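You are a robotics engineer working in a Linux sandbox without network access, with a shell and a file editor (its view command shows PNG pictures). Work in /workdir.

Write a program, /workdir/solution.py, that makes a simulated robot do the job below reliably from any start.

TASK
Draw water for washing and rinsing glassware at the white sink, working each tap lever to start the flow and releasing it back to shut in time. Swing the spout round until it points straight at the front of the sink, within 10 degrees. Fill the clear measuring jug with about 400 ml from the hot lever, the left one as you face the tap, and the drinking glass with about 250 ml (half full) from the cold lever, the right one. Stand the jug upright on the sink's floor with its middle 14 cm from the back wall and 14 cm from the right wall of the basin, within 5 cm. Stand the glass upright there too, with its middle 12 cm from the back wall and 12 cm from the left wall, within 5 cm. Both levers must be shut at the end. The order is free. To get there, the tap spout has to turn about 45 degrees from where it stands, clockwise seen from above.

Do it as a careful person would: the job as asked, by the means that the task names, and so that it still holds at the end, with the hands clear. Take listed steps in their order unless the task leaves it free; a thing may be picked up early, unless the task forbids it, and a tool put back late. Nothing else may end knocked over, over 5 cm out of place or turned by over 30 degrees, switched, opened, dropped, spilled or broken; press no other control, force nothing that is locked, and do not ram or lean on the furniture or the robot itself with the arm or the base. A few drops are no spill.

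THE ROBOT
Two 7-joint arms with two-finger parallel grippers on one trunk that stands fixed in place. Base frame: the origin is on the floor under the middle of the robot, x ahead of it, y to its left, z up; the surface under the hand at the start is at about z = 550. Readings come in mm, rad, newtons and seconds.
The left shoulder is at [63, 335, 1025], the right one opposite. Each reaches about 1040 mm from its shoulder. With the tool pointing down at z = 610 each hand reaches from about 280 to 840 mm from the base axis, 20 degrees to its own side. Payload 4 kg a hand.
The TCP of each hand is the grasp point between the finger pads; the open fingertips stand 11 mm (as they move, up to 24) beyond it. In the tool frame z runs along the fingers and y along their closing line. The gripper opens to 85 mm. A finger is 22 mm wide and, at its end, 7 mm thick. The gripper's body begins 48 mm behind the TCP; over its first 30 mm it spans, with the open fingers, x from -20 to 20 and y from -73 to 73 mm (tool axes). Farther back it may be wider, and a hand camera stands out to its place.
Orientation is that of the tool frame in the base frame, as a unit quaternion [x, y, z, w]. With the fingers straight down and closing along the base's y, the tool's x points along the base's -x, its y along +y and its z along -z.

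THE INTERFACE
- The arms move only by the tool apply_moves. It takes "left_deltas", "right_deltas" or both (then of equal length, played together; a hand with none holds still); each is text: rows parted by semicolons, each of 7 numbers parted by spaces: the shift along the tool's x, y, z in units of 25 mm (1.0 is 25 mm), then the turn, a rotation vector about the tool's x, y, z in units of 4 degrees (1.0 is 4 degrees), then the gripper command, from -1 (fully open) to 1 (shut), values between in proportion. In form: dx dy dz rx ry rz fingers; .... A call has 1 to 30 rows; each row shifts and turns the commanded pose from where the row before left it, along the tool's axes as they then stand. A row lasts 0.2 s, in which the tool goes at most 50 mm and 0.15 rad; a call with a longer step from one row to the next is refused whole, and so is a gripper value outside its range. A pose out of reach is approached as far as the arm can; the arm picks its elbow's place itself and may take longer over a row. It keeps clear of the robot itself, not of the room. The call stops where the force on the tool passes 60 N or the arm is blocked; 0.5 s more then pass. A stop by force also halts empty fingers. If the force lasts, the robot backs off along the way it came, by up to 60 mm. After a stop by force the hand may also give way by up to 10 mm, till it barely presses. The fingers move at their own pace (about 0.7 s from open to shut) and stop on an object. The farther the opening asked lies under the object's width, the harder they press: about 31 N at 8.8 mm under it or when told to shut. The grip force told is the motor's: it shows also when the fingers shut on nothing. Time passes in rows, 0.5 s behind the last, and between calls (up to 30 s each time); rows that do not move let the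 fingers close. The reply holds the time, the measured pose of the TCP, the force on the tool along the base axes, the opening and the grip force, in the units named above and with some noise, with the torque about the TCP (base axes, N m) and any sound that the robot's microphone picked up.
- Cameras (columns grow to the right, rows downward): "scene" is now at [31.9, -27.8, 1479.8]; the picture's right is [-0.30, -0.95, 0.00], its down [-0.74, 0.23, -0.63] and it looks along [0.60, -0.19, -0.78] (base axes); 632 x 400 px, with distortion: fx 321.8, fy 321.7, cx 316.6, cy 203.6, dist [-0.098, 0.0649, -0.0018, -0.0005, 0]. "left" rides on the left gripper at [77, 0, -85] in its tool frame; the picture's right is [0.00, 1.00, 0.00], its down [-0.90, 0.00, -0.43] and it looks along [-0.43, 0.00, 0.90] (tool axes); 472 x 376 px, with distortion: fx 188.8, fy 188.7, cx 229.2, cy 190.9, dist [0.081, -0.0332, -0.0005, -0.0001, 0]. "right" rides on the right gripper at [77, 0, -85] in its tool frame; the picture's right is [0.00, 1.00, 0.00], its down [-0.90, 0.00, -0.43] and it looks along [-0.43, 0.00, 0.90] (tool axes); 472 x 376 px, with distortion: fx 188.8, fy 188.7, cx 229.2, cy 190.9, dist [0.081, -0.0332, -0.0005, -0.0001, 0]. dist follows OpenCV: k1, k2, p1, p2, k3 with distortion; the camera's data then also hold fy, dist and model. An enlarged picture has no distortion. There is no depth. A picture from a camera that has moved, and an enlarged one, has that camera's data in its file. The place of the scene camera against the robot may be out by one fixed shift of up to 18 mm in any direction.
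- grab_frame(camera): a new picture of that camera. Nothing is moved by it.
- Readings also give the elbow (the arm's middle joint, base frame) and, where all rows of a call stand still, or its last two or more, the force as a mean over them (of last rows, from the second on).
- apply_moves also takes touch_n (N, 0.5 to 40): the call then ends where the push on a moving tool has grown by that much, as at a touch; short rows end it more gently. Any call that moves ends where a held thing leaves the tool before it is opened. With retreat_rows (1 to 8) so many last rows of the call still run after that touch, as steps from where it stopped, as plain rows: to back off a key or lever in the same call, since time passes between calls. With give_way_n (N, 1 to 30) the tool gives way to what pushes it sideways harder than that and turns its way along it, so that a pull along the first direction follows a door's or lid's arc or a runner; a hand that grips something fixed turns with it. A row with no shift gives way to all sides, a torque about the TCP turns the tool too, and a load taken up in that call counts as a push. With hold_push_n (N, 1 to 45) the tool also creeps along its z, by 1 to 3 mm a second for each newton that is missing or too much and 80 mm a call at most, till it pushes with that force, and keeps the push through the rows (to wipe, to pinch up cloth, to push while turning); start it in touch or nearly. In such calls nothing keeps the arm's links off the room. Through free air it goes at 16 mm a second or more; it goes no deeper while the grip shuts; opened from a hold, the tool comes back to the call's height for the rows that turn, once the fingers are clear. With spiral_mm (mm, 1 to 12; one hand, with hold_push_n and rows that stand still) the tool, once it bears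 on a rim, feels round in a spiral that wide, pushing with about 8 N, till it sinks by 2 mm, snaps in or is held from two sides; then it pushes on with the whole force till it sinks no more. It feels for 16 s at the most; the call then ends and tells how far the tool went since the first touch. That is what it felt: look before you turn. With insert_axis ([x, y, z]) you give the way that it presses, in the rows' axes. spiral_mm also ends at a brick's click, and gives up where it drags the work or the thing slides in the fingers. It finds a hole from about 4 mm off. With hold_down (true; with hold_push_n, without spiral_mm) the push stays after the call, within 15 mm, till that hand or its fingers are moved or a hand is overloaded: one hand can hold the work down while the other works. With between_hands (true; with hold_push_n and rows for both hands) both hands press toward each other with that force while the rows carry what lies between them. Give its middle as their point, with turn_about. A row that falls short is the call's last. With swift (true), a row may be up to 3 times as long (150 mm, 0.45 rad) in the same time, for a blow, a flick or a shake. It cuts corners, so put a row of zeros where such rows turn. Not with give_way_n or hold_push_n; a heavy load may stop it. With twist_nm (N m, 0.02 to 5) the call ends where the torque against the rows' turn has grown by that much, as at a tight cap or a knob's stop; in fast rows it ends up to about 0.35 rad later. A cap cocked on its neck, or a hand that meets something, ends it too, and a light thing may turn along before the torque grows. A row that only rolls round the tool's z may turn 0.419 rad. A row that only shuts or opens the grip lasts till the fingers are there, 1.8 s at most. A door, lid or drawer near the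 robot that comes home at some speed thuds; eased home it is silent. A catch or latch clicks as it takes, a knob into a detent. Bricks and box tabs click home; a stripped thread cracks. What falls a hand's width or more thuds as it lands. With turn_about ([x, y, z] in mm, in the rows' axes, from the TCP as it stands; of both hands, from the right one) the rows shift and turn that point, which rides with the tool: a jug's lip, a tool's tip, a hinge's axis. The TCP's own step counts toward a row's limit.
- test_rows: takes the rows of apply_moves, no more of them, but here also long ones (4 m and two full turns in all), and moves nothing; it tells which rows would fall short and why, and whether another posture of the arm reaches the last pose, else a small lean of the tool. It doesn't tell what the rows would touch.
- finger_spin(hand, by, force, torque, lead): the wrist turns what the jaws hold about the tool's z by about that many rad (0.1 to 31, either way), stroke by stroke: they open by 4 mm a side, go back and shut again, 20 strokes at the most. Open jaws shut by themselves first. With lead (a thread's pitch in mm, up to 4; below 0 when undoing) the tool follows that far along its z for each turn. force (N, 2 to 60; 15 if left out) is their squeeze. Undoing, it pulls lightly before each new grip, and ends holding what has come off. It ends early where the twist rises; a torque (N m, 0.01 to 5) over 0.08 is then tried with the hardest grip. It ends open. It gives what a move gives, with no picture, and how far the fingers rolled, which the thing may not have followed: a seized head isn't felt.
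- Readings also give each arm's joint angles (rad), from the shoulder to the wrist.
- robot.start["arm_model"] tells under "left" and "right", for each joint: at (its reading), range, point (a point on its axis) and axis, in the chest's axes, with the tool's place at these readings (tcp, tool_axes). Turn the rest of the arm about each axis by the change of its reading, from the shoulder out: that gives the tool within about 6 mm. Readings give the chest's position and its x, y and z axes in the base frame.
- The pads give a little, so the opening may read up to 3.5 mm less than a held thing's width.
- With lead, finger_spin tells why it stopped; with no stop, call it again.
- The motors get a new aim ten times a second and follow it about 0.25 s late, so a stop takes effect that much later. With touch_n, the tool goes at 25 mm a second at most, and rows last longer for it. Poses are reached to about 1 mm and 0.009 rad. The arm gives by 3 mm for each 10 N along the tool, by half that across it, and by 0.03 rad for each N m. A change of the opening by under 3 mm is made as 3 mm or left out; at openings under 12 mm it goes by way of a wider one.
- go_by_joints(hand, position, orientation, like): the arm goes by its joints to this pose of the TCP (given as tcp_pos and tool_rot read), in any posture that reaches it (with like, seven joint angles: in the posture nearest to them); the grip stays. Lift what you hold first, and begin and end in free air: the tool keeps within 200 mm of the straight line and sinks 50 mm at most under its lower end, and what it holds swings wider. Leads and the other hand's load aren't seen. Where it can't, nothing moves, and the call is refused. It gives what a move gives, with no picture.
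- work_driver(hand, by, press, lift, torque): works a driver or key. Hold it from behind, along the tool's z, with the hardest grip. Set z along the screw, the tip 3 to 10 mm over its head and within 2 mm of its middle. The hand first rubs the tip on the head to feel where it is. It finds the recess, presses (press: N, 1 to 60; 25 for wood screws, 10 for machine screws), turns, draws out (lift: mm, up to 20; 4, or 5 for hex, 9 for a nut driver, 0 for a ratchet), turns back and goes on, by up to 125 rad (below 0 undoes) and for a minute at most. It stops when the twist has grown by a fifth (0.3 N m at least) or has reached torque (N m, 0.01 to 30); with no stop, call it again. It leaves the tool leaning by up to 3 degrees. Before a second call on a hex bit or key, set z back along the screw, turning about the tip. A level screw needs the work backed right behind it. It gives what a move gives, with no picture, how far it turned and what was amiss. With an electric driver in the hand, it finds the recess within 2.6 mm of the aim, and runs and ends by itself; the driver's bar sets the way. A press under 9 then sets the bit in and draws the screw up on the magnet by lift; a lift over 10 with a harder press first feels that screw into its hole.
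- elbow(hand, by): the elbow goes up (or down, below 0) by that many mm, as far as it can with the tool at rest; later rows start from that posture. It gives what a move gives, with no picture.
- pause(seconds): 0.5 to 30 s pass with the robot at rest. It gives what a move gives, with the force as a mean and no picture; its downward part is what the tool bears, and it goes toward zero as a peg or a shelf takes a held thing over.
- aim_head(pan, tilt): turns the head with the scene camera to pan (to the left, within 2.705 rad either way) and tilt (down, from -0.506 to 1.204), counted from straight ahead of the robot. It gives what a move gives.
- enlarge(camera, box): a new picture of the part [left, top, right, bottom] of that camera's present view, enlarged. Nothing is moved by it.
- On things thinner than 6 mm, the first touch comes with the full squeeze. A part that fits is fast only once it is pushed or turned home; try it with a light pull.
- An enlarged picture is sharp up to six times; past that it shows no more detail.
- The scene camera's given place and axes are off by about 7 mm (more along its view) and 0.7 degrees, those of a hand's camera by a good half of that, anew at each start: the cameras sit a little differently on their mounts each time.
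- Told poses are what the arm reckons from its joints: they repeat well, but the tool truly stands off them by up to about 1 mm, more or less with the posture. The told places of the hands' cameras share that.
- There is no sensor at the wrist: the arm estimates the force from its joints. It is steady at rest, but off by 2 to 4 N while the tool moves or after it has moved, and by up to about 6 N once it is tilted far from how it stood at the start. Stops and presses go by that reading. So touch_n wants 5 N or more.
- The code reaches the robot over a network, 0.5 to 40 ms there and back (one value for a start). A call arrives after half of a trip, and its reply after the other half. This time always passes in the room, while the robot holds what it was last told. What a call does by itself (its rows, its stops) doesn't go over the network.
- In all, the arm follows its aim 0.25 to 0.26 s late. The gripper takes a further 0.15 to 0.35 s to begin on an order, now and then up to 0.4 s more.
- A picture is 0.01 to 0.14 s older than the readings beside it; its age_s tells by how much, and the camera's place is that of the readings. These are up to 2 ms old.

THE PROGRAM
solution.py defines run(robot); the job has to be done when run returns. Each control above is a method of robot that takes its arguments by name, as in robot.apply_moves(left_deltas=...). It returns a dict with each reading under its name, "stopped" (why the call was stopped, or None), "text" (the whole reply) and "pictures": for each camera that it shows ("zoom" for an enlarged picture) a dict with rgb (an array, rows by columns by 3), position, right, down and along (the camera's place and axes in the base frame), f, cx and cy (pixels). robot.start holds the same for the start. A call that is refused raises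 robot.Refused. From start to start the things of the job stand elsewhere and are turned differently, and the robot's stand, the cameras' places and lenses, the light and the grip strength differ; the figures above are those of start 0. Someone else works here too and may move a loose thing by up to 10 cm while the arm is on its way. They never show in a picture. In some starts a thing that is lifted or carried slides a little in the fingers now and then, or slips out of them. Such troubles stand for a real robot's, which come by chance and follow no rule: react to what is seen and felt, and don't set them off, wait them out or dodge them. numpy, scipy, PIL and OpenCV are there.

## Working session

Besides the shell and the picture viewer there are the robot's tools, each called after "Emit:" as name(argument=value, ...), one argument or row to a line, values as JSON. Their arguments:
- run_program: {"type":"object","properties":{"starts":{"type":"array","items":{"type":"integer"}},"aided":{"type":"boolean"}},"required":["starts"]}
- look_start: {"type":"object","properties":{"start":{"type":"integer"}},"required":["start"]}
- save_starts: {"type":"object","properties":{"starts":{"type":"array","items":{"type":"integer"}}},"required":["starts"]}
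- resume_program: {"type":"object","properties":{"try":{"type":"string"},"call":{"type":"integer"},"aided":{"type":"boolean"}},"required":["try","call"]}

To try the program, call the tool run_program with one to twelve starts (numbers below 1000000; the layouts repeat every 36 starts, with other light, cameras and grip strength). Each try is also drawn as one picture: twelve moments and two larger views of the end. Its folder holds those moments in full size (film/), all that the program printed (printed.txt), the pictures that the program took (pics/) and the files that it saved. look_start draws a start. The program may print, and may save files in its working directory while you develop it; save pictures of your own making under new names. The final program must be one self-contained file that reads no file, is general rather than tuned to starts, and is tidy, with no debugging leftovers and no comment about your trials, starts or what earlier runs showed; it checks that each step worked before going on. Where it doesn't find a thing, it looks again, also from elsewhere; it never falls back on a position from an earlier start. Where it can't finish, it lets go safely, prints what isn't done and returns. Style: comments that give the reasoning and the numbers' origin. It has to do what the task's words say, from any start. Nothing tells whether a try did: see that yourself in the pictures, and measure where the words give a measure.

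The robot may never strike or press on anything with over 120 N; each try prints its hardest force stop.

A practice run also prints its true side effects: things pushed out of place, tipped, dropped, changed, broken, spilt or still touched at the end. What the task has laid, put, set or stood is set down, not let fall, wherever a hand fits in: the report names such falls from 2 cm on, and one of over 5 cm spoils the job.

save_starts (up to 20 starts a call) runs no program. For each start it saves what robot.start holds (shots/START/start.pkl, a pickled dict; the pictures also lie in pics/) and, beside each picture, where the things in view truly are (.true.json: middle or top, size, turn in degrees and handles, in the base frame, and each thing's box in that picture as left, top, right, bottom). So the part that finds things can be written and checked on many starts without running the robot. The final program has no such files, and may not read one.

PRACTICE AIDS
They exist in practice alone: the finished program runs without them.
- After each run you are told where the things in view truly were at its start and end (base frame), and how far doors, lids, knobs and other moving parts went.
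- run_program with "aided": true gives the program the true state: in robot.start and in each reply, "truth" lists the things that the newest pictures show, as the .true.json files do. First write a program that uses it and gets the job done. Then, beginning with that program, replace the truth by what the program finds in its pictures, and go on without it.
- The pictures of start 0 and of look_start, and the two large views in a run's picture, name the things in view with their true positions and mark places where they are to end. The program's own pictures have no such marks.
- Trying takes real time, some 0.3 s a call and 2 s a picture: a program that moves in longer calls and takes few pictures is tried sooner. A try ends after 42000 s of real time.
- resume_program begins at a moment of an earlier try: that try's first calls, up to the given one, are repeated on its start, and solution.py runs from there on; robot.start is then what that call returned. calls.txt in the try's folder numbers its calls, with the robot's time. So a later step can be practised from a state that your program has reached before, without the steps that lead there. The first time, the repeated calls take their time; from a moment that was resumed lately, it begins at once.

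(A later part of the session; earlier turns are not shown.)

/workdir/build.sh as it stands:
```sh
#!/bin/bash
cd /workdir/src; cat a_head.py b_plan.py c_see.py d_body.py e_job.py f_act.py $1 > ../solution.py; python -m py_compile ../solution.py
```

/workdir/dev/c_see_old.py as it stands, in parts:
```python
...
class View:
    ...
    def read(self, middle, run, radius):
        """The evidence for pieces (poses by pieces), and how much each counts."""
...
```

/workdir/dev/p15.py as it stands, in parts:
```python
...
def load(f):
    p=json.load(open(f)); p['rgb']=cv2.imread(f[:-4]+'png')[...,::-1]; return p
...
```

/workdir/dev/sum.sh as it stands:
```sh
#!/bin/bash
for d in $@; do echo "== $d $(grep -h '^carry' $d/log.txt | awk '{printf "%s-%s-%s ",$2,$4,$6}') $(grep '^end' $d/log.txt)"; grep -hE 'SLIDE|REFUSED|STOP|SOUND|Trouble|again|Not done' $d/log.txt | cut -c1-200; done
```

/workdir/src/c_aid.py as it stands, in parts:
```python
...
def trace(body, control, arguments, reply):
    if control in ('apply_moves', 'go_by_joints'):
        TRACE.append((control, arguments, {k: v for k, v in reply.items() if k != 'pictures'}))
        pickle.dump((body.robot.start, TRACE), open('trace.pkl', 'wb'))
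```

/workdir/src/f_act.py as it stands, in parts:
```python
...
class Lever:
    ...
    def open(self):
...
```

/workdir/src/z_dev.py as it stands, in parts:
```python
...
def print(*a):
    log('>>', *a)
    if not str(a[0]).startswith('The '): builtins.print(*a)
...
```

Emit:
run_program(
  starts=[281,216,214,230,232,317,300,309],
  aided=true,
)

```text
start 281: the program ran to its end; ended at 463 s after 319 calls; force stops 0; side effects: none; picture: runs/019_start281/film.png
truly, at the start (base frame, mm): tap spout middle [690.0, -5.0, 1130.0], turned to 45.0 degrees (shut 0.0, open 60.0); measuring jug middle [456.0, -98.0, 622.0], turned 4.0 degrees; utility sink inside top [443.0, 50.0, 550.0], turned -90.0 degrees; drinking glass middle [426.0, 139.0, 624.0], turned 33.0 degrees
truly, at the end (base frame, mm): tap spout middle [667.0, 50.0, 1130.0], turned to 0.1 degrees (shut 0.0, open 60.0); measuring jug middle [528.0, -64.0, 622.0], turned -19.0 degrees; utility sink inside top [443.0, 50.0, 550.0], turned -90.0 degrees; drinking glass middle [546.0, 185.0, 624.0], turned 0.0 degrees
truly, parts that move: tap spout turns from 0 (shut) to 60 (open) degrees: 45 at the start, 0.1 to 45.6 on the way, 0.1 at the end; cold tap turns from 0 (shut) to 85 (open) degrees: 0 at the start, 0 to 20.3 on the way, -0 at the end; hot tap turns from 0 (shut) to 85 (open) degrees: 0 at the start, 0 to 19.5 on the way, -0 at the end
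Looking again from elsewhere: forced.
Trouble: the glass has slid 13 mm in the fingers.
Done.

start 216: the program ran to its end; ended at 413 s after 289 calls; force stops 0; side effects: none; picture: runs/019_start216/film.png
truly, at the start (base frame, mm): tap spout middle [690.0, -105.0, 1130.0], turned to 45.0 degrees (shut 0.0, open 60.0); measuring jug middle [309.0, -99.0, 622.0], turned 4.0 degrees; utility sink inside top [443.0, -50.0, 550.0], turned -90.0 degrees; drinking glass middle [460.0, 116.0, 624.0], turned 58.0 degrees
truly, at the end (base frame, mm): tap spout middle [667.0, -51.0, 1130.0], turned to 0.4 degrees (shut 0.0, open 60.0); measuring jug middle [521.0, -159.0, 622.0], turned -141.0 degrees; utility sink inside top [443.0, -50.0, 550.0], turned -90.0 degrees; drinking glass middle [544.0, 83.0, 624.0], turned 62.0 degrees
truly, parts that move: tap spout turns from 0 (shut) to 60 (open) degrees: 45 at the start, 0.4 to 45 on the way, 0.4 at the end; cold tap turns from 0 (shut) to 85 (open) degrees: 0 at the start, 0 to 20.4 on the way, -0 at the end; hot tap turns from 0 (shut) to 85 (open) degrees: 0 at the start, 0 to 20.1 on the way, -0 at the end
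Looking again from elsewhere: forced.
Done.

start 214: the program ran to its end; ended at 470 s after 327 calls; force stops 0; side effects: none; picture: runs/019_start214/film.png
truly, at the start (base frame, mm): tap spout middle [690.0, -5.0, 1130.0], turned to 45.0 degrees (shut 0.0, open 60.0); measuring jug middle [529.0, 38.0, 622.0], turned -95.0 degrees; utility sink inside top [443.0, 50.0, 550.0], turned -90.0 degrees; drinking glass middle [339.0, 160.0, 624.0], turned 144.0 degrees
truly, at the end (base frame, mm): tap spout middle [667.0, 50.0, 1130.0], turned to 0.4 degrees (shut 0.0, open 60.0); measuring jug middle [523.0, -62.0, 622.0], turned -165.0 degrees; utility sink inside top [443.0, 50.0, 550.0], turned -90.0 degrees; drinking glass middle [543.0, 181.0, 624.0], turned 73.0 degrees
truly, parts that move: tap spout turns from 0 (shut) to 60 (open) degrees: 45 at the start, 0.4 to 45.1 on the way, 0.4 at the end; hot tap turns from 0 (shut) to 85 (open) degrees: 0 at the start, 0 to 20.8 on the way, 0 at the end; cold tap turns from 0 (shut) to 85 (open) degrees: 0 at the start, 0 to 21 on the way, -0 at the end
Looking again from elsewhere: forced.
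Done.

start 230: the program ran to its end; ended at 399 s after 287 calls; force stops 0; side effects: none; picture: runs/019_start230/film.png
truly, at the start (base frame, mm): tap spout middle [732.0, -103.0, 1130.0], turned to 45.0 degrees (shut 0.0, open 60.0); measuring jug middle [566.0, 185.0, 622.0], turned -24.0 degrees; utility sink inside top [596.0, 111.0, 550.0], turned -135.0 degrees; drinking glass middle [760.0, 133.0, 624.0], turned 18.0 degrees
truly, at the end (base frame, mm): tap spout middle [753.0, -49.0, 1130.0], turned to 1.3 degrees (shut 0.0, open 60.0); measuring jug middle [572.0, -25.0, 622.0], turned -100.0 degrees; utility sink inside top [596.0, 111.0, 550.0], turned -135.0 degrees; drinking glass middle [760.0, 132.0, 624.0], turned 9.0 degrees
truly, parts that move: tap spout turns from 0 (shut) to 60 (open) degrees: 45 at the start, 1.3 to 45 on the way, 1.3 at the end; cold tap turns from 0 (shut) to 85 (open) degrees: 0 at the start, 0 to 17.2 on the way, -0 at the end; hot tap turns from 0 (shut) to 85 (open) degrees: 0 at the start, 0 to 20.1 on the way, 0 at the end
Looking again from elsewhere: forced.
Done.

start 232: the program ran to its end; ended at 437 s after 329 calls; force stops 0; side effects: none; picture: runs/019_start232/film.png
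truly, at the start (base frame, mm): tap spout middle [810.0, 25.0, 1130.0], turned to 45.0 degrees (shut 0.0, open 60.0); measuring jug middle [754.0, -84.0, 622.0], turned -3.0 degrees; utility sink inside top [596.0, -111.0, 550.0], turned -45.0 degrees; drinking glass middle [583.0, -12.0, 624.0], turned -62.0 degrees
truly, at the end (base frame, mm): tap spout middle [754.0, 48.0, 1130.0], turned to -0.3 degrees (shut 0.0, open 60.0); measuring jug middle [729.0, -137.0, 622.0], turned -10.0 degrees; utility sink inside top [596.0, -111.0, 550.0], turned -45.0 degrees; drinking glass middle [573.0, 51.0, 624.0], turned -52.0 degrees
truly, parts that move: tap spout turns from 0 (shut) to 60 (open) degrees: 45 at the start, -0.3 to 45.2 on the way, -0.3 at the end; cold tap turns from 0 (shut) to 85 (open) degrees: 0 at the start, 0 to 19.9 on the way, -0 at the end; hot tap turns from 0 (shut) to 85 (open) degrees: 0 at the start, 0 to 18.6 on the way, 0 at the end
Looking again from elsewhere: forced.
Done.

start 317: the program ran to its end; ended at 419 s after 284 calls; force stops 0; side effects: none; picture: runs/019_start317/film.png
truly, at the start (base frame, mm): tap spout middle [690.0, -5.0, 1130.0], turned to 45.0 degrees (shut 0.0, open 60.0); measuring jug middle [456.0, -98.0, 622.0], turned 4.0 degrees; utility sink inside top [443.0, 50.0, 550.0], turned -90.0 degrees; drinking glass middle [426.0, 139.0, 624.0], turned 33.0 degrees
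truly, at the end (base frame, mm): tap spout middle [667.0, 49.0, 1130.0], turned to 0.6 degrees (shut 0.0, open 60.0); measuring jug middle [523.0, -62.0, 622.0], turned 11.0 degrees; utility sink inside top [443.0, 50.0, 550.0], turned -90.0 degrees; drinking glass middle [547.0, 182.0, 624.0], turned 0.0 degrees
truly, parts that move: tap spout turns from 0 (shut) to 60 (open) degrees: 45 at the start, 0.6 to 45 on the way, 0.6 at the end; hot tap turns from 0 (shut) to 85 (open) degrees: 0 at the start, 0 to 19.4 on the way, -0 at the end; cold tap turns from 0 (shut) to 85 (open) degrees: 0 at the start, 0 to 19 on the way, -0 at the end
Looking again from elsewhere: forced.
Done.

start 300: the program ran to its end; ended at 412 s after 286 calls; force stops 0; side effects: none; picture: runs/019_start300/film.png
truly, at the start (base frame, mm): tap spout middle [690.0, -105.0, 1130.0], turned to 45.0 degrees (shut 0.0, open 60.0); measuring jug middle [425.0, -133.0, 622.0], turned -87.0 degrees; utility sink inside top [443.0, -50.0, 550.0], turned -90.0 degrees; drinking glass middle [553.0, 33.0, 624.0], turned 20.0 degrees
truly, at the end (base frame, mm): tap spout middle [667.0, -50.0, 1130.0], turned to 0.0 degrees (shut 0.0, open 60.0); measuring jug middle [520.0, -161.0, 622.0], turned -104.0 degrees; utility sink inside top [443.0, -50.0, 550.0], turned -90.0 degrees; drinking glass middle [546.0, 84.0, 624.0], turned 34.0 degrees
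truly, parts that move: tap spout turns from 0 (shut) to 60 (open) degrees: 45 at the start, 0 to 45.2 on the way, 0 at the end; hot tap turns from 0 (shut) to 85 (open) degrees: 0 at the start, 0 to 20.8 on the way, 0 at the end; cold tap turns from 0 (shut) to 85 (open) degrees: 0 at the start, 0 to 21.4 on the way, -0 at the end
Looking again from elsewhere: forced.
Done.

start 309: the program ran to its end; ended at 423 s after 291 calls; force stops 0; side effects: none; picture: runs/019_start309/film.png
truly, at the start (base frame, mm): tap spout middle [740.0, -55.0, 1130.0], turned to 45.0 degrees (shut 0.0, open 60.0); measuring jug middle [637.0, -115.0, 622.0], turned 125.0 degrees; utility sink inside top [493.0, 0.0, 550.0], turned -90.0 degrees; drinking glass middle [668.0, 130.0, 624.0], turned -162.0 degrees
truly, at the end (base frame, mm): tap spout middle [717.0, 0.0, 1130.0], turned to 0.2 degrees (shut 0.0, open 60.0); measuring jug middle [572.0, -113.0, 622.0], turned 141.0 degrees; utility sink inside top [493.0, 0.0, 550.0], turned -90.0 degrees; drinking glass middle [595.0, 131.0, 624.0], turned -122.0 degrees
truly, parts that move: tap spout turns from 0 (shut) to 60 (open) degrees: 45 at the start, 0.2 to 45.1 on the way, 0.2 at the end; hot tap turns from 0 (shut) to 85 (open) degrees: 0 at the start, 0 to 21.4 on the way, -0 at the end; cold tap turns from 0 (shut) to 85 (open) degrees: 0 at the start, 0 to 20.4 on the way, -0 at the end
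Looking again from elsewhere: forced.
Done.
```

```bash
cd /workdir && dev/sum.sh runs/019* | grep -v forced; for d in runs/019*; do echo $d $(grep -h "^survey" $d/log.txt | sed 's/.*spout //' | awk '{print $2,"al",$3,$4,$5,"e",$NF,";"}'); done;  python dev/lev.py 'runs/019*'; python - <<'EOF'
import pickle,glob,numpy as np
# the largest forces on either hand, and any sound
for d in sorted(glob.glob('/workdir/runs/01[6-9]*')):
    st,T=pickle.load(open(d+'/trace.pkl','rb'))
    f=max(np.linalg.norm(r[h+'_wrist_force']) for c,k,r in T for h in('left','right'))
    snd=[(r['t'],l) for c,k,r in T for l in r['text'].split('\n') if any(w in l.lower() for w in('thud','sound','heard','clink','knock'))]
    print(d[-12:],'%.0f N'%f,snd[:3],end=' | ')
EOF
```

```text
== runs/019_start214 jug-shift-1.9 glass-fill-2.4 jug-fill-2.9  end t449 real 1230
== runs/019_start216 glass-fill-2.1 jug-fill-3.6  end t393 real 1053
== runs/019_start230 glass-fill-2.4 jug-fill-2.3  end t378 real 1074
== runs/019_start232 jug-shift-2.3 glass-fill-2.3 jug-fill-2.0  end t417 real 1243
== runs/019_start281 glass-fill-2.1 glass-fill-2.3 jug-fill-2.7  end t442 real 1236
  SLIDE t138 glass apply_moves rel [14.4 -0.1  9.   1. ] foot [550.0, 699.0] tilt 1 w 67.2
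>> Trouble: the glass has slid 13 mm in the fingers.
  SLIDE t415 jug apply_moves rel [ 3.4 -0.4  6.3  5. ] foot [565.0, 725.0] tilt 5 w 6.1
== runs/019_start300 glass-fill-3.0 jug-fill-2.0  end t391 real 1121
== runs/019_start309 glass-fill-6.5 jug-fill-2.7  end t402 real 1112
== runs/019_start317 glass-fill-2.2 jug-fill-2.5  end t397 real 1159
runs/019_start214 1.12|0.32 al 1.4 1.5 1.4 e -0.2 ; 1.49|0.42 al 1.4 1.3 1.3 e -1.1 ; 1.47|0.41 al 1.5 1.3 1.3 e -0.9 ; 1.48|0.43 al 1.5 1.3 1.3 e -0.9 ; 1.49|0.47 al 1.5 1.3 1.3 e -1.0 ;
runs/019_start216 1.47|0.34 al 1.6 1.5 1.4 e -0.4 ; 2.00|0.80 al 1.6 1.4 1.4 e -0.8 ; 2.08|0.77 al 1.6 1.4 1.4 e -0.5 ; 1.99|0.77 al 1.6 1.4 1.4 e -0.8 ;
runs/019_start230 1.67|0.77 al 1.5 1.4 1.4 e -1.8 ; 2.43|1.10 al 1.5 1.3 1.4 e -0.6 ; 2.42|1.07 al 1.5 1.4 1.4 e -0.7 ; 2.40|1.15 al 1.5 1.4 1.3 e -0.4 ;
runs/019_start232 1.68|0.72 al 1.6 1.3 1.3 e 0.4 ; 1.83|0.60 al 1.6 1.2 1.3 e 0.7 ; 1.85|0.58 al 1.6 1.2 1.3 e 0.8 ; 1.82|0.52 al 1.6 1.3 1.3 e 0.7 ; 1.92|0.62 al 1.6 1.3 1.3 e 0.7 ;
runs/019_start281 1.29|0.51 al 1.5 1.4 1.3 e 0.0 ; 1.69|0.45 al 1.5 1.2 1.3 e -0.6 ; 1.74|0.49 al 1.5 1.2 1.3 e -0.6 ; 1.73|0.47 al 1.5 1.2 1.3 e -0.7 ; 1.64|0.42 al 1.5 1.2 1.3 e -0.6 ;
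runs/019_start300 1.17|0.33 al 1.4 1.6 1.3 e 0.1 ; 1.31|0.68 al 1.4 1.3 1.2 e -0.9 ; 1.31|0.67 al 1.4 1.3 1.2 e -0.9 ; 1.41|0.67 al 1.4 1.3 1.3 e -0.8 ;
runs/019_start309 1.57|0.62 al 1.6 1.4 1.6 e 0.0 ; 2.80|0.55 al 1.6 1.3 1.5 e -0.6 ; 2.73|0.58 al 1.6 1.3 1.4 e -0.6 ; 2.91|0.57 al 1.6 1.3 1.4 e -0.7 ;
runs/019_start317 1.16|0.41 al 1.5 1.5 1.3 e 0.0 ; 1.50|0.44 al 1.5 1.3 1.2 e -0.5 ; 1.55|0.40 al 1.5 1.3 1.2 e -0.5 ; 1.48|0.44 al 1.5 1.2 1.2 e -0.5 ;
019_start214 | glass level 82 r 34 (0.16) = 268 ml, reckoned 257 | jug level 63 r 51 (0.13) = 425 ml, reckoned 403
019_start216 | glass level 78 r 35 (0.17) = 258 ml, reckoned 251 | jug level 58 r 52 (0.13) = 388 ml, reckoned 401
019_start230 | glass level 72 r 34 (0.17) = 237 ml, reckoned 249 | jug level 61 r 52 (0.14) = 411 ml, reckoned 401
019_start232 | glass level 76 r 35 (0.13) = 248 ml, reckoned 256 | jug level 60 r 52 (0.13) = 402 ml, reckoned 401
019_start281 | glass level 77 r 34 (0.15) = 254 ml, reckoned 259 | jug level 62 r 51 (0.14) = 416 ml, reckoned 402
019_start300 | glass level 74 r 35 (0.16) = 243 ml, reckoned 244 | jug level 60 r 51 (0.13) = 400 ml, reckoned 397
019_start309 | glass level 73 r 34 (0.16) = 239 ml, reckoned 245 | jug level 59 r 52 (0.14) = 395 ml, reckoned 400
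019_start317 | glass level 77 r 34 (0.15) = 253 ml, reckoned 254 | jug level 61 r 52 (0.14) = 407 ml, reckoned 402
016_start216 17 N [] | 016_start217 15 N [] | 016_start218 14 N [] | 016_start219 14 N [] | 016_start220 18 N [] | 016_start221 16 N [] | 016_start222 16 N [] | 016_start223 14 N [] | 016_start224 17 N [] | 016_start225 21 N [] | 016_start226 19 N [] | 016_start227 14 N [] | 017_start228 15 N [] | 017_start229 16 N [] | 017_start230 15 N [] | 017_start231 15 N [] | 017_start232 11 N [] | 017_start233 19 N [] | 017_start234 15 N [] | 017_start235 18 N [] | 017_start240 15 N [] | 018_start245 15 N [] | 018_start250 16 N [] | 018_start252 19 N [] | 018_start266 18 N [] | 018_start268 17 N [] | 018_start276 18 N [] | 018_start281 16 N [] | 018_start286 17 N [] | 019_start214 18 N [] | 019_start216 18 N [] | 019_start230 16 N [] | 019_start232 15 N [] | 019_start281 13 N [] | 019_start300 15 N [] | 019_start309 14 N [] | 019_start317 15 N [] | 
```

```bash
cd /workdir && for d in runs/019*; do grep -h "^survey" $d/log.txt | head -2 | sed 's/.*spout //' | cut -d' ' -f6- | tr '\n' ';'; echo; done; sed -n '/^# -.* the job/,$p' src/d_body.py >/dev/null; cat src/f_act.py | sed -n 1,75p
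```

```text
1.86/0.38 0.95/0.37 err [ 2.  0. -0.] [-0. -1.  0.] -0.2;1.64/0.41 0.97/0.37 err [ 2. -0. -0.] [ 0. -1. -1.] -1.1;
2.02/0.39 1.05/0.44 err [ 2.  0. -0.] [-1.  1. -1.] -0.4;2.05/0.44 1.01/0.36 err [ 3.  0. -0.] [-0.  0.  0.] -0.8;
1.16/0.49 1.12/0.35 err [ 2.  1. -0.] [ 2.  2. -0.] -1.8;1.27/0.67 1.12/0.32 err [ 2.  1. -0.] [ 2.  2. -0.] -0.6;
1.51/0.44 1.21/0.72 err [ 1. -2.  0.] [-1. -2. -0.] 0.4;1.54/0.43 1.22/0.73 err [ 1. -2.  0.] [-0. -2. -0.] 0.7;
1.85/0.52 1.08/0.42 err [ 2.  0. -0.] [-2.  1. -1.] 0.0;1.79/0.47 0.99/0.41 err [ 1. -0. -0.] [-3. -1.  1.] -0.6;
1.47/0.55 0.99/0.35 err [ 3. -0. -0.] [-1.  0.  1.] 0.1;1.43/0.57 0.95/0.32 err [ 2.  0. -0.] [ 0. -0.  1.] -0.9;
1.50/0.41 1.26/0.49 err [ 3. -0.  0.] [-1. -1.  1.] 0.0;1.56/0.40 1.25/0.59 err [3. 0. 0.] [-1. -1.  0.] -0.6;
2.01/0.46 1.02/0.37 err [ 2. -0. -0.] [-0. -1. -1.] 0.0;1.82/0.34 1.01/0.39 err [ 2. -1. -0.] [-0.  0. -1.] -0.5;
    # -- the steps

    def swing_spout(self):
        body = self.body
        ways = [way for hand in HANDS for way in self.plan_spout(hand)[:1]]
        if not ways:
            raise Trouble("no hand can swing the spout")
        way = max(ways, key=lambda way: way.merit)
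        hand = way.hand
        self.travel(way)
        try:
            body.reach(hand, way.p[1:3], way.R[1:3], pace=5, touch_n=15)
            if abs(body.grip(hand, 0) - 2 * PIPE) > 6:
                raise Trouble("the fingers missed the spout")
            body.grip(hand, 2 * PIPE + 5)
            self.spout = None
            body.reach(hand, way.p[3:-2], way.R[3:-2], pace=10)
            self.spout = 0.
        finally:
            self.back_off(hand, 70, 80)

    def carry(self, plan):
        """Fetch a vessel, fill it if the plan goes by the spout, and stand it down."""
        body, vessel, way = self.body, plan.vessel, plan.way
        hand, R = way.hand, way.R
        neighbour = next(v for v in self.vessels if v is not vessel)
        self.travel(way)
        planned = vessel.pose
        self.eyes.check(hand, neighbour)
        self.eyes.look_closely(hand, vessel)
        # The small correction fades out over the first steps of the carry.
        fade = np.clip((9 - np.arange(len(way.p))) / 6, 0, 1)
        p = way.p + fade[:, None] * [*(vessel.pose - planned)[:2], 0]

        try:
            body.reach(hand, p[1:3], R[1:3], pace=5, touch_n=8)
            body.grip(hand, 0)
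            vessel.grasp = body.pose(hand)
            self.check_grip(hand, vessel)
            body.reach(hand, p[3], R[3], pace=5, touch_n=15)
            # It goes on by two steps at a time, so that a vessel that has slid
            # down to the floor is not dragged far.
            for k in range(4, len(p) - 3, 2):
                self.check_hang(hand, vessel)
                body.reach(hand, p[k:k + 2], R[k:k + 2], pace=12, touch_n=15)
                if k + 1 == plan.station:
                    self.fill(vessel, hand)
                    self.eyes.check(hand, neighbour)
        finally:
            self.stand_down(hand, vessel)

    def check_grip(self, hand, vessel):
        width = self.body.readings[hand + "_width"]
        if not vessel.held_width[0] <= width <= vessel.held_width[1]:
            raise Trouble(f"the fingers stand at {width:.0f} mm, so they don't hold the {vessel.name}")

    def check_hang(self, hand, vessel):
        """A vessel that has slid by half of its lift is stood down and taken anew."""
        self.check_grip(hand, vessel)
        slide = self.eyes.slide(hand, vessel)
        if slide > vessel.lift / 2:
            raise Trouble(f"the {vessel.name} has slid {slide:.0f} mm in the fingers")

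    def stand_down(self, hand, vessel):
        """Lower what the hand holds till the floor takes it, let go and rise.
        Fingers that are shut on nothing may be inside the vessel, so they stay shut."""
        body = self.body
        p, R = body.pose(hand)
        width = body.readings[hand + "_width"]
        if body.opening[hand] == 0 and width > 1.5:
            body.move(hand, [*p[:2], vessel.grip_z - 3], R, pace=2, touch_n=8)
            body.grip(hand, min(vessel.opening, width + 34))
        body.move(hand, [*p[:2], vessel.grip_z + HOVER], R, pace=10)

    def fill(self, vessel, holder):
```

```bash
cd /workdir && python - <<'EOF'
import pickle,glob,numpy as np
out=[];early=[]
for d in sorted(glob.glob('/workdir/runs/01[4-9]*')):
    st,T=pickle.load(open(d+'/trace.pkl','rb'))
    for i,(c,k,r) in enumerate(T):
        if c!='apply_moves' or 'touch_n' not in k: continue
        h='left' if 'left_deltas' in k else 'right'; w=r[h+'_width']; shut=float(k[h+'_deltas'].split()[-1])>.99
        if k['touch_n']==8 and shut:
            n='measuring jug' if w<20 else 'drinking glass'; t=[t for t in r['truth'] if t['name']==n]
            out.append((t[0]['foot_top_z'][0] if t else 0,d[-12:],n[-5:],r[h+'_tcp_pos'][2],bool(r['stopped']),t[0]['tilt'] if t else 0))
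        elif r['stopped']: early.append((d[-12:],r['t'],r['stopped'][:60]))
print(len(out)); print(sorted(out)[::-1][:6]); print(sorted(out,key=lambda o:-o[3])[:6]); print(sorted(out,key=lambda o:-o[5])[:4]); print(early)
EOF
```

```text
130
[(550.0, '019_start317', 'glass', 676.8, True, 0), (550.0, '019_start317', 'g jug', 678.2, False, 0), (550.0, '019_start309', 'glass', 676.7, True, 0), (550.0, '019_start300', 'glass', 675.5, False, 0), (550.0, '019_start300', 'g jug', 678.1, True, 0), (550.0, '019_start281', 'glass', 694.0, True, 1)]
[(550.0, '016_start221', 'glass', 695.3, True, 0), (550.0, '019_start281', 'glass', 694.0, True, 1), (550.0, '015_start210', 'glass', 689.6, True, 0), (550.0, '017_start233', 'glass', 689.4, True, 0), (547.0, '015_start210', 'g jug', 686.4, True, 4), (550.0, '018_start268', 'glass', 686.1, True, 1)]
[(547.0, '016_start221', 'g jug', 679.9, True, 5), (547.0, '015_start210', 'g jug', 686.4, True, 4), (547.0, '019_start281', 'g jug', 684.8, True, 4), (547.0, '016_start222', 'g jug', 678.9, False, 2)]
[]
```

```bash
cd /workdir && ./build.sh && wc -l solution.py && python - <<'EOF'
import ast,re
s=open('solution.py').read(); t=ast.parse(s)
names=set()
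for n in ast.walk(t):
    if isinstance(n,(ast.FunctionDef,ast.ClassDef)): names.add(n.name)
    if isinstance(n,ast.Name) and isinstance(n.ctx,ast.Store): names.add(n.id)
    if isinstance(n,ast.Attribute) and isinstance(n.ctx,ast.Store): names.add(n.attr)
    if isinstance(n,ast.arg): names.add(n.arg)
print('used once:',[n for n in names if len(re.findall(r'\b'+n+r'\b',s))<2])
print([l for l in s.split('\n') if re.search(r'truth|pickle|open\(|trial|start \d|dbg|TODO',l)])
EOF
grep -n "#" solution.py | cut -c1-150; sed -n '/def fill/,$p' solution.py
```

```text
1396 solution.py
used once: []
['        lever.open()', '    def open(self):']
22:# The measured shape of the sink and its tap, in the sink's own frame.
24:BASIN = np.array([217., 252.])      # half the floor; the walls lean out above it
25:TAP = np.array([302., 0., 0.])      # the spout's upright axis
27:AXLE = TAP + 910 * Z                # the levers tip forward about y through here
31:# The room's wall on the right, and the nearest corner of the shelves before it.
51:    wanted: float           # ml
52:    side: int               # of its lever: +1 left (hot), -1 right (cold)
53:    goal: np.ndarray        # for the middle of its bounding box
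54:    middle: float           # of that box, from the body's axis along its x
55:    posts: np.ndarray       # x, radius of upright cylinders that cover it
56:    pinch: float            # radius where a wall is pinched; 0: held round the body
58:    lift: float             # it is carried this low, so that a slip does it no harm
61:    pose: np.ndarray = None     # x, y of the body's axis, and yaw
62:    grasp: tuple = None         # the pose of the hand that took it up from there
74:    # The goals are the task's distances from the back and the side walls. The
75:    # jug is 120 mm across, too wide for the fingers, so its 6 mm wall is pinched;
76:    # the glass is 68 mm across. Both are held about 20 mm under their rims.
85:# ------------------------------------------------------------------ geometry
169:# ------------------------------------------------------- arms and obstacles
191:    # Radii of balls from the wrist to the elbow, then on toward the shoulder.
257:        # The hand can fold back on to its own shoulder and upper arm.
280:    posts: np.ndarray       # upright cylinders: x, y, radius, top
281:    balls: np.ndarray       # x, y, z, radius
288:        # The robot's chest is a plate under the shoulders, and the arms stay
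289:        # out of the unseen space behind it.
302:# ------------------------------------------------------------------ planning
304:# Gaps (mm) that a way must leave, and those beyond which more is no better.
305:# The hand's place is known to a few mm; the elbow strays more from the plan.
313:    index: int              # which of those tried
375:JOINT_WEIGHT = np.array([1.5, 1.5, 1.2, 1.2, .8, .8, .5])   # by how much each swings
391:    # Next to its ends a route can't have more room than the ends have.
416:# -------------------------------------------------------------------- seeing
417:#
418:# Things are found by their outlines, since clear walls show little else. An
419:# outline is a table of short pieces: middle (3), run (3) and a radius by which
420:# the piece moves sideways, to the edge of a round body as the camera sees it.
446:# The sink's edges run with their brighter side on the left, seen from above:
447:# the rim's top, the ledge, and both sides of the drain's black seal.
456:# Both sides of the spout, which is darker than the wall, about its upright axis.
458:# The edges of the open finger pads, in the tool frame.
462:CAMERA = np.array([77., 0., -85.])      # a hand's camera, in the tool frame
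464:# An outline that lies on its edges scores about 1. Among thousands of wrong
465:# places the best reaches CHANCE, and fits that differ by less than MARGIN tie.
495:        self.grey = np.sqrt(grey + 4)       # evens out the grain
532:        r2 = np.minimum((xy**2).sum(-1, keepdims=True), 2.6)    # the lens model's range
562:        if in_basin:    # the drain's rings outdo anything clear in front of them
593:    # A seeming tilt is the camera's error, which is seldom over half a degree.
760:            if vessel.pinch:    # the faint handle wants a closer look
782:        # Other lines can pass for the faint rim, so a long slide has to fit clearly better.
794:# ----------------------------------------------------------------- the robot
885:# ------------------------------------------------------------------- the job
887:HOVER = 65.     # over a grasp: puts all of the hand above the vessels' rims
888:LEVER_OPEN, LEVER_MOST = 22., 36.   # 22 degrees give some 15 ml/s, slow enough to weigh
889:SHUTTING_TIME = .85                 # s of full flow that run while the lever goes back
890:SPOUT_CLOSE_ENOUGH, PLACE_CLOSE_ENOUGH = 4., 25.    # under half of what the task allows
891:MOST_STEPS = 16                     # three or four do the job if nothing goes wrong
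920:    station: int        # the step of the way that is under the spout, or 0
931:        self.left_open = []     # levers that could not be brought back to their stop
933:    # -- planning
950:                 (300, 215, 60, 890),   # the plug lies on the ledge
951:                 (*body.frame.inward([-40, 0, 0])[:2], 70, 1450)]   # the robot's neck
983:        # The last 0.8 degrees make up for the pipe's play between the fingers.
1009:        # The jug's wall leans out by 3.7 degrees, and the pinch leans with it.
1013:        if vessel.pinch:    # keep the fingers off the handle and the lip
1017:        # The vessel's x, y and turn at the start, the spout and the end.
1028:        if fill:    # the stream falls a fifth of the radius off the middle, away from the hand
1048:        # Between the stops the track may bend, to get round the other vessel.
1059:        # It may stand against something at first, but must not get closer.
1080:    # -- moving
1114:    # -- the steps
1144:        # The small correction fades out over the first steps of the carry.
1154:            # It goes on by two steps at a time, so that a vessel that has slid
1155:            # down to the floor is not dragged far.
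1229:                # The readings drift by up to 7 %, so that much of a difference is split.
1233:    # -- the whole job
1245:                # Either the other vessel is in the way, or this one stands
1246:                # where only a steep grasp, which would block the stream, fits.
1340:        body.rows(hand, np.zeros((3, 2, 3)), give_way_n=5)    # centres the hand on the rod
1342:        self.lag = 0.           # by how much the hand, being springy, stays behind its aim
1343:        self.share = 1.         # the weighed flow over the rated one
1348:        return 9 < self.body.readings[self.hand + "_width"] < 18    # the rod is 13 mm thick
    def filled(self):
        return self.ml > .93 * self.wanted


def make_vessels():
    # The goals are the task's distances from the back and the side walls. The
    # jug is 120 mm across, too wide for the fingers, so its 6 mm wall is pinched;
    # the glass is 68 mm across. Both are held about 20 mm under their rims.
    jug = Vessel("jug", 400., +1, (BASIN - 140) * [1, -1], 15.,
                 np.array([[0, 61], [-60, 13], [72, 12], [90, 12]]),
                 pinch=57., grip_z=678., lift=26., opening=40., held_width=(2., 9.))
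    glass = Vessel("glass", 250., -1, BASIN - 120, 0., np.array([[0, 36]]),
                   pinch=0., grip_z=676., lift=18., opening=85., held_width=(62., 73.))
    return [glass, jug]


# ------------------------------------------------------------------ geometry

def other(hand):
    return HANDS[1 - HANDS.index(hand)]


def unit(v):
    return v / (np.linalg.norm(v, axis=-1, keepdims=True) + 1e-9)


def wrap(degrees):
    return (degrees + 180) % 360 - 180


def spin(axis, degrees):
    """Rotation matrices about one axis, for any array of angles."""
    k = np.cross(np.eye(3), axis)
    a = np.radians(degrees)[..., None, None]
    return np.eye(3) + np.sin(a) * k + (1 - np.cos(a)) * (k @ k)


def heading(degrees):
    return spin(Z, degrees)[..., 0]


def apply(R, v):
    return (R @ v[..., None])[..., 0]


def turn_between(R, S):
    """Rotation vectors (rad, in the outer frame) that take the axes R to S."""
    D = S @ R.swapaxes(-1, -2)
    sine = (D[..., [2, 0, 1], [1, 2, 0]] - D[..., [1, 2, 0], [2, 0, 1]]) / 2
    cosine = (np.trace(D, axis1=-2, axis2=-1) - 1) / 2
    return unit(sine) * np.arctan2(np.linalg.norm(sine, axis=-1), cosine)[..., None]


def tool_axes(azimuth, tilt):
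    """Fingers down and closing level, leant by tilt toward the azimuth.

    The hand's camera is on the low side for a positive tilt.
    """
    return spin(Z, azimuth) @ spin(Y, -tilt) @ np.diag([-1., 1., -1.])


def axes_across(z, rod):
    """Tool axes with the fingers along z, closing square to a rod."""
    y = unit(np.cross(z, rod))
    return np.stack([np.cross(y, z), y, z], -1)


def between(keys, steps):
    """Even steps through the keys, which run along the last axis but one."""
    n = keys.shape[-2]
    at = np.linspace(0, n - 1, (n - 1) * steps + 1)
    return np.maximum(0, 1 - np.abs(at[:, None] - np.arange(n))) @ keys


def outlet(angle):
    """The point under the spout's mouth; angle 0 is straight at the front."""
    return TAP - SPOUT_REACH * heading(angle)


def spout_line(angle):
    """The pipe's middle line: riser, half circle, mouth."""
    a, r = np.radians(np.linspace(0, 180, 17)), SPOUT_REACH / 2
    bend = np.c_[r * np.cos(a) - r, 0 * a, BEND_Z + r * np.sin(a)]
    line = np.vstack([[0, 0, 945], bend, [-SPOUT_REACH, 0, OUTLET_Z]])
    return line @ spin(Z, angle).T + TAP


class Frame:
    """A level frame with its origin at x, y of the base frame."""

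    def __init__(self, x=0., y=0., yaw=0.):
        self.origin, self.yaw, self.axes = np.array([x, y, 0.]), yaw, spin(Z, yaw)

    def inward(self, points):
        return (np.asarray(points, float) - self.origin) @ self.axes

    def outward(self, points):
        return points @ self.axes.T + self.origin


# ------------------------------------------------------- arms and obstacles

def hand_balls(opening):
    """Balls (x, y, z, radius; tool frame) round the fingers, the gripper's
    body, the camera and its box."""
    w = opening
    finger = [(w / 2 + 4, 13 - w / 7, 11), (w / 2 + 10, -15 - w / 9, 16),
              (w / 4 + 32, -42 - w / 12, 21), (45, -76, 23)]
    fingers = [(0, s * y, z, r) for s in (1, -1) for y, z, r in finger]
    body = [(0, 0, -75, 27)] + [(0, 0, z, 43) for z in (-105, -145, -190, -230, -270)]
    camera = [(82, 0, -97, 25), (56, 25, -157, 28), (56, -25, -157, 28)]
    return np.array(fingers + body + camera, float)


def carried(balls, p, R):
    """Centres of tool-frame balls at the tool poses p, R."""
    return balls[..., :3] @ R.swapaxes(-1, -2) + p[..., None, :]


class Arm:
    """Kinematics of one arm in a given frame, for many postures at once."""

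    # Radii of balls from the wrist to the elbow, then on toward the shoulder.
    LINK_RADII = np.array([58, 50, 50, 50, 55, 78, 60, 58, 58.])

    def __init__(self, start, hand, frame):
        model = start["arm_model"][hand]
        chest = np.array(start["chest axes"])
        self.at = np.array(model["at"])
        self.low, self.high = np.array(model["range"]).T
        self.points = frame.inward(model["point"] @ chest + start["chest position"])
        self.tcp = frame.inward(model["tcp"] @ chest + start["chest position"])
        self.axes = unit(model["axis"] @ chest @ frame.axes)
        self.tool = (model["tool_axes"] @ chest @ frame.axes).T

    def forward(self, q):
        """TCP, tool axes, joint points and joint axes for postures q."""
        R, shift = np.eye(3), np.zeros(q.shape[:-1] + (3,))
        points, axes = np.zeros((2,) + q.shape + (3,))
        for i in range(7):
            points[..., i, :] = R @ self.points[i] + shift
            axes[..., i, :] = R @ self.axes[i]
            R = R @ spin(self.axes[i], np.degrees(q[..., i] - self.at[i]))
            shift = points[..., i, :] - R @ self.points[i]
        return R @ self.tcp + shift, R @ self.tool, points, axes

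    def inverse(self, q, p, R, steps):
        """Postures at the poses p, R by the least joint motion from q, which is
        how the arm follows rows, and whether they get there. 300 mm weigh as
        much as one rad."""
        for _ in range(steps):
            tcp, tool, points, axes = self.forward(q)
            miss = np.concatenate([(p - tcp) / 300, turn_between(tool, R)], -1)
            Jt = np.concatenate([np.cross(axes, tcp[..., None, :] - points) / 300, axes], -1)
            damped = Jt.swapaxes(-1, -2) @ Jt + 1e-3 * np.eye(6)
            dq = (Jt @ np.linalg.solve(damped, miss[..., None]))[..., 0]
            dq /= np.maximum(1, 2 * np.abs(dq).max(-1, keepdims=True))
            q = np.clip(q + dq, self.low, self.high)
        return q, np.linalg.norm(miss, axis=-1) < .01

    def follow(self, q, p, R):
        """Postures along ways of poses (ways by steps), and which get through."""
        postures, through = [], True
        for k in range(p.shape[1]):
            q, there = self.inverse(q, p[:, k], R[:, k], 3)
            postures.append(q)
            through = through & there
        return np.stack(postures, 1), through

    def links(self, points):
        wrist, elbow, shoulder = (points[..., i, None, :] for i in (5, 3, 1))
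        return np.concatenate([wrist + np.linspace(0, 1, 6)[:, None] * (elbow - wrist),
                               elbow + np.array([[.2], [.4], [.6]]) * (shoulder - elbow)], -2)

    def balls(self, q):
        """Balls round the whole arm in one posture, with the fingers open."""
        p, R, points, _ = self.forward(q)
        hand = hand_balls(85)
        base = between(points[[0, 1, 3]], 5)[:7]
        return np.vstack([np.c_[carried(hand, p, R), hand[:, 3]],
                          np.c_[self.links(points), self.LINK_RADII],
                          np.c_[base, np.full(len(base), 62)]])

    def clearance(self, q, room, opening):
        """Room (mm) left round the hand and round the links at postures q."""
        p, R, points, _ = self.forward(q)
        hand, links = hand_balls(opening), self.links(points)
        centres = carried(hand, p, R)
        # The hand can fold back on to its own shoulder and upper arm.
        own = between(points[..., [0, 1, 3], :], 2)[..., None, :4, :]
        fold = np.linalg.norm(centres[..., None, :] - own, axis=-1).min(-1) - hand[:, 3] - 60
        return (np.minimum(room.clearance(centres, hand[:, 3]), fold.min(-1)),
                room.clearance(links, self.LINK_RADII))


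def prism(beside, above):
    """Signed distance to a solid, from those to its outline and to its top."""
    return (np.hypot(np.maximum(beside, 0), np.maximum(above, 0))
            + np.minimum(np.maximum(beside, above), 0))


def beside_box(points, middle, half, corner=25.):
    d = np.abs(points[..., :2] - middle) - half + corner
    return prism(d[..., 0], d[..., 1]) - corner


@dataclass
class Room:
    """What a hand has to keep clear of, besides the sink and the wall."""
    frame: Frame
    floor: float
    posts: np.ndarray       # upright cylinders: x, y, radius, top
    balls: np.ndarray       # x, y, z, radius

    def clearance(self, centres, radii):
        """The least gap of each set of balls (along the last axis but one)."""
        centres = centres.astype(np.float32)
        x, y, z = np.moveaxis(centres, -1, 0)
< truncated lines 303-1072 >
...rack, height)
        along = heading(vessel.pose[2] + track[:, 3:-3, None, 2])
        gap = room.clearance(axis[:, 3:-3, None] + vessel.posts[:, :1] * along, vessel.posts[:, 1])
        # It may stand against something at first, but must not get closer.
        gap += np.maximum(0, 16 - gap[:, :1]) * np.maximum(0, 1 - np.arange(gap.shape[1]) / 7)
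        cost = (fit[keep] + 2 * short_of(gap.min(1), 25, 10)
                + np.linalg.norm(np.diff(track[..., :2], axis=1), axis=2).sum(1) / 400)
        return [Carry(vessel, way, 15 * fill) for way in self.ways(hand, room, p, R, vessel.opening, cost)]

    def plan_fill(self, vessel, ignore_other=False):
        """The best carry by the spout that leaves the other hand its lever."""
        hand = "left" if vessel.side < 0 else "right"
        carries = self.plan_carry(vessel, hand, True, ignore_other=ignore_other)
        best, best_merit = None, -np.inf
        for carry in carries[:24:6]:
            levers = self.plan_lever(other(hand), vessel.side, carry.way.q[carry.station])
            if levers and carry.way.merit + levers[0].merit > best_merit:
                best, best_merit = carry, carry.way.merit + levers[0].merit
        return best

    def plan_shift(self, vessel, aside):
        carries = [carry for hand in HANDS for carry in self.plan_carry(vessel, hand, False, aside)[:1]]
        return max(carries, key=lambda carry: carry.way.merit, default=None)

    # -- moving

    def travel(self, way):
        """Go through free air to the start of a way, in its posture.

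        Short hops keep the arm on the route that was checked. Where it refuses
        a hop or takes a posture other than the one asked, a new route is made.
        """
        body, hand = self.body, way.hand
        arm, room = body.arms[hand], self.room(hand)
        body.grip(hand, way.opening)
        for scatter in (0, 0, .1, .2, .3):
            hops = joint_route(arm, body.joints(hand), way.q[0], room, way.opening, self.rng, scatter)
            if hops and body.hop_through(hand, hops[:-1]) and body.hop(hand, way.q[0], way.p[0], way.R[0]):
                break
        else:
            raise Trouble(f"the {hand} arm has no free route")
        q, through = arm.follow(body.joints(hand)[None], way.p[None], way.R[None])
        if len(way.p) > 1 and not (through[0] and np.abs(q[..., 5]).min() > .3
                                   and arm.clearance(q, way.room, way.opening)[1].min() > 10):
            raise Trouble(f"the {hand} arm took a posture that won't do")

    def withdraw(self, hand):
        """Go to the hand's lookout, high up and clear of everything."""
        way = self.lookout[hand]
        if np.linalg.norm(self.body.pose(hand)[0] - way.p[0]) > 15:
            self.travel(way)

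    def back_off(self, hand, opening, distance):
        self.body.grip(hand, opening)
        p, R = self.body.pose(hand)
        self.body.move(hand, p - distance * R[:, 2], R)


    # -- the steps

    def swing_spout(self):
        body = self.body
        ways = [way for hand in HANDS for way in self.plan_spout(hand)[:1]]
        if not ways:
            raise Trouble("no hand can swing the spout")
        way = max(ways, key=lambda way: way.merit)
        hand = way.hand
        self.travel(way)
        try:
            body.reach(hand, way.p[1:3], way.R[1:3], pace=5, touch_n=15)
            if abs(body.grip(hand, 0) - 2 * PIPE) > 6:
                raise Trouble("the fingers missed the spout")
            body.grip(hand, 2 * PIPE + 5)
            self.spout = None
            body.reach(hand, way.p[3:-2], way.R[3:-2], pace=10)
            self.spout = 0.
        finally:
            self.back_off(hand, 70, 80)

    def carry(self, plan):
        """Fetch a vessel, fill it if the plan goes by the spout, and stand it down."""
        body, vessel, way = self.body, plan.vessel, plan.way
        hand, R = way.hand, way.R
        neighbour = next(v for v in self.vessels if v is not vessel)
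        self.travel(way)
        planned = vessel.pose
        self.eyes.check(hand, neighbour)
        self.eyes.look_closely(hand, vessel)
        # The small correction fades out over the first steps of the carry.
        fade = np.clip((9 - np.arange(len(way.p))) / 6, 0, 1)
        p = way.p + fade[:, None] * [*(vessel.pose - planned)[:2], 0]

        try:
            body.reach(hand, p[1:3], R[1:3], pace=5, touch_n=8)
            body.grip(hand, 0)
            vessel.grasp = body.pose(hand)
            self.check_grip(hand, vessel)
            body.reach(hand, p[3], R[3], pace=5, touch_n=15)
            # It goes on by two steps at a time, so that a vessel that has slid
            # down to the floor is not dragged far.
            for k in range(4, len(p) - 3, 2):
                self.check_hang(hand, vessel)
                body.reach(hand, p[k:k + 2], R[k:k + 2], pace=12, touch_n=15)
                if k + 1 == plan.station:
                    self.fill(vessel, hand)
                    self.eyes.check(hand, neighbour)
        finally:
            self.stand_down(hand, vessel)

    def check_grip(self, hand, vessel):
        width = self.body.readings[hand + "_width"]
        if not vessel.held_width[0] <= width <= vessel.held_width[1]:
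            raise Trouble(f"the fingers stand at {width:.0f} mm, so they don't hold the {vessel.name}")

    def check_hang(self, hand, vessel):
        """A vessel that has slid by half of its lift is stood down and taken anew."""
        self.check_grip(hand, vessel)
        slide = self.eyes.slide(hand, vessel)
        if slide > vessel.lift / 2:
            raise Trouble(f"the {vessel.name} has slid {slide:.0f} mm in the fingers")

    def stand_down(self, hand, vessel):
        """Lower what the hand holds till the floor takes it, let go and rise.
        Fingers that are shut on nothing may be inside the vessel, so they stay shut."""
        body = self.body
        p, R = body.pose(hand)
        width = body.readings[hand + "_width"]
        if body.opening[hand] == 0 and width > 1.5:
            body.move(hand, [*p[:2], vessel.grip_z - 3], R, pace=2, touch_n=8)
            body.grip(hand, min(vessel.opening, width + 34))
        body.move(hand, [*p[:2], vessel.grip_z + HOVER], R, pace=10)

    def fill(self, vessel, holder):
        """Work the vessel's lever with the other hand."""
        body, hand = self.body, other(holder)
        ways = self.plan_lever(hand, vessel.side)
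        if not ways:
            raise Trouble(f"the {hand} hand can't get at the lever")
        way = ways[0]
        self.travel(way)
        try:
            body.reach(hand, way.p[1:3], way.R[1:3], pace=5, touch_n=15)
            lever = Lever(body, hand)
            self.check_hang(holder, vessel)
            try:
                self.draw(vessel, holder, lever)
            finally:
                if not lever.shut():
                    self.left_open.append(vessel.side)
                vessel.ml += lever.drawn()
        finally:
            self.back_off(hand, 40, 70)
            self.withdraw(hand)
        print(f"The {vessel.name} holds about {vessel.ml:.0f} ml.")

    def draw(self, vessel, holder, lever):
        """Let the water run till it is time to shut it off.

        The arm's force reading jumps by up to 2 N whenever anything moves, but
        it is steady at rest. So it is the rise of the load while the water runs
        that is weighed, which gives the flow. Medians pass over the odd jump.
        """
        lever.open()
        loads = []
        while True:
            left = (vessel.wanted - vessel.ml - lever.drawn()) / lever.flow() - SHUTTING_TIME
            if left < .5:
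                return
            loads.append(self.body.load(holder))
            lever.count()
            if len(loads) > 7:
                if rise(loads[-8:], 1) < lever.rated_flow() / 3:
                    raise Trouble(f"the {vessel.name} is not getting heavier in the hand")
                # The readings drift by up to 7 %, so that much of a difference is split.
                share = np.clip(rise(loads, 3) / lever.rated_flow(), .7, 1.4)
                lever.share = share - np.clip((share - 1) / 2, -.07, .07)

    # -- the whole job

    def next_step(self):
        """Do the next thing that is wanting; False if there is none."""
        if abs(self.spout) > SPOUT_CLOSE_ENOUGH:
            self.swing_spout()
            return True
        for vessel in self.vessels:
            if vessel.filled():
                continue
            plan = self.plan_fill(vessel)
            if not plan:
                # Either the other vessel is in the way, or this one stands
                # where only a steep grasp, which would block the stream, fits.
                order = [vessel, *(v for v in self.vessels if v is not vessel)]
                if self.plan_fill(vessel, ignore_other=True):
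                    order.reverse()
                plan = self.plan_shift(order[0], True) or self.plan_shift(order[1], True)
            if not plan:
                raise Trouble(f"found no way to bring the {vessel.name} under the spout")
            self.carry(plan)
            return True
        for vessel in self.vessels:
            if vessel.off_goal() > PLACE_CLOSE_ENOUGH:
                plan = self.plan_shift(vessel, False)
                if not plan:
                    raise Trouble(f"found no way to bring the {vessel.name} to its place")
                self.carry(plan)
                return True
        return False

    def take_lookouts(self, height, scatter):
        """Bring the hands to places wide of the head's view, looking at a height in the basin."""
        for hand, side in zip(HANDS, (1, -1)):
            eye = self.body.frame.inward(self.rng.normal([300, 300 * side, 1300], scatter))
            self.lookout[hand] = self.plan_look(hand, eye, height * Z, 30)
            self.withdraw(hand)

    def settle(self):
        """Find the sink, and measure its place from where the hands start and from their lookouts."""
        self.eyes.find_sink()
        self.eyes.place_sink()
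        self.take_lookouts(650, 0)
        if not self.eyes.place_sink():
            raise NotSeen("the hands' cameras don't see the sink")

    def take_stock(self):
        """Look at everything from the lookouts. What isn't seen is looked for
        again: the spout from other lookouts, the vessels from nearer."""
        eyes = self.eyes
        for hand in HANDS:
            self.withdraw(hand)
        try:
            aligned = eyes.align_all()
            self.spout = eyes.spout_angle(aligned)
        except NotSeen as trouble:
            print(f"Looking again from elsewhere: {trouble}.")
            self.take_lookouts(RIM, 40)
            aligned = eyes.align_all()
            self.spout = eyes.spout_angle(aligned)
        try:
            eyes.survey(aligned, self.vessels)
        except NotSeen as trouble:
            print(f"Looking again from nearer: {trouble}.")
            for hand, side in zip(HANDS, (1, -1)):
                self.travel(self.plan_look(hand, np.array([-130, 190 * side, 1180]), 650 * Z, 40))
            eyes.survey(eyes.align_all(), self.vessels)
            for hand in HANDS:
                self.withdraw(hand)

    def undone(self):
        wanting = [f"the {'hot' if side > 0 else 'cold'} lever may not be shut" for side in self.left_open]
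        if self.spout is None or abs(self.spout) > 10:
            wanting.append("the spout is not known to point at the front")
        for vessel in self.vessels:
            if not vessel.filled():
                wanting.append(f"the {vessel.name} has {vessel.ml:.0f} of {vessel.wanted:.0f} ml")
            if vessel.pose is None or vessel.off_goal() > 50:
                wanting.append(f"the {vessel.name} is not known to stand in its place")
        return wanting

    def run(self):
        """Look, do one step, and look again. Every step lets go of what it holds
        and shuts the tap whatever happens, so the job can stop after any."""
        settled = False
        for steps_left in range(MOST_STEPS, -1, -1):
            try:
                if not settled:
                    self.settle()
                    settled = True
                self.take_stock()
                if not steps_left or not self.next_step():
                    break
            except Trouble as trouble:
                print(f"Trouble: {trouble}.")
        wanting = self.undone()
        print("Not done: " + "; ".join(wanting) + "." if wanting else "Done.")


class Lever:
    """A shut lever that a hand takes hold of, and the water that it lets out."""

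    def __init__(self, body, hand):
        self.body, self.hand = body, hand
        body.grip(hand, 0)
        if not self.held():
            raise Trouble("the fingers missed the lever")
        body.rows(hand, np.zeros((3, 2, 3)), give_way_n=5)    # centres the hand on the rod
        self.shut_pose = body.pose(hand)
        self.lag = 0.           # by how much the hand, being springy, stays behind its aim
        self.share = 1.         # the weighed flow over the rated one
        self.rated_ml = 0.
        self.last = body.readings["t"], 0.

    def held(self):
        return 9 < self.body.readings[self.hand + "_width"] < 18    # the rod is 13 mm thick

    def angle(self):
        a, b = self.shut_pose[0] - AXLE, self.body.pose(self.hand)[0] - AXLE
        return np.degrees(np.arctan2(a[0], a[2]) - np.arctan2(b[0], b[2]))

    def rated_flow(self):
        """In ml/s, as weighed at this tap: nothing for the first 3 degrees, then
        in proportion. The rod lags the hand by half of what the hand lags."""
        return .82 * max(0, self.angle() - self.lag / 2 - 3)

    def flow(self):
        return self.share * self.rated_flow()

    def drawn(self):
        return self.share * self.rated_ml

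    def count(self):
        """Add the water that has run since the last count."""
        now = self.body.readings["t"], self.rated_flow()
        self.rated_ml += (now[0] - self.last[0]) * (now[1] + self.last[1]) / 2
        self.last = now

    def aim_at(self, angle):
        steps = np.linspace(self.angle(), angle, 4)[1:]
        self.body.move(self.hand, *tipped(*self.shut_pose, steps), pace=25)

    def open(self):
        for _ in range(3):
            aim = min(LEVER_OPEN + self.lag, LEVER_MOST)
            self.aim_at(aim)
            self.lag = max(0, aim - self.angle())
            self.count()
            if self.held() and self.rated_flow() > 10:
                return
        raise Trouble("the lever doesn't open")

    def shut(self):
        """Press it back against its stop; tell whether it got there."""
        for push in (3, 5, 8):
            self.aim_at(-self.lag - push)
            self.count()
            if self.angle() < .5:
                return self.held()
        return False


def run(robot):
    Job(robot).run()
```

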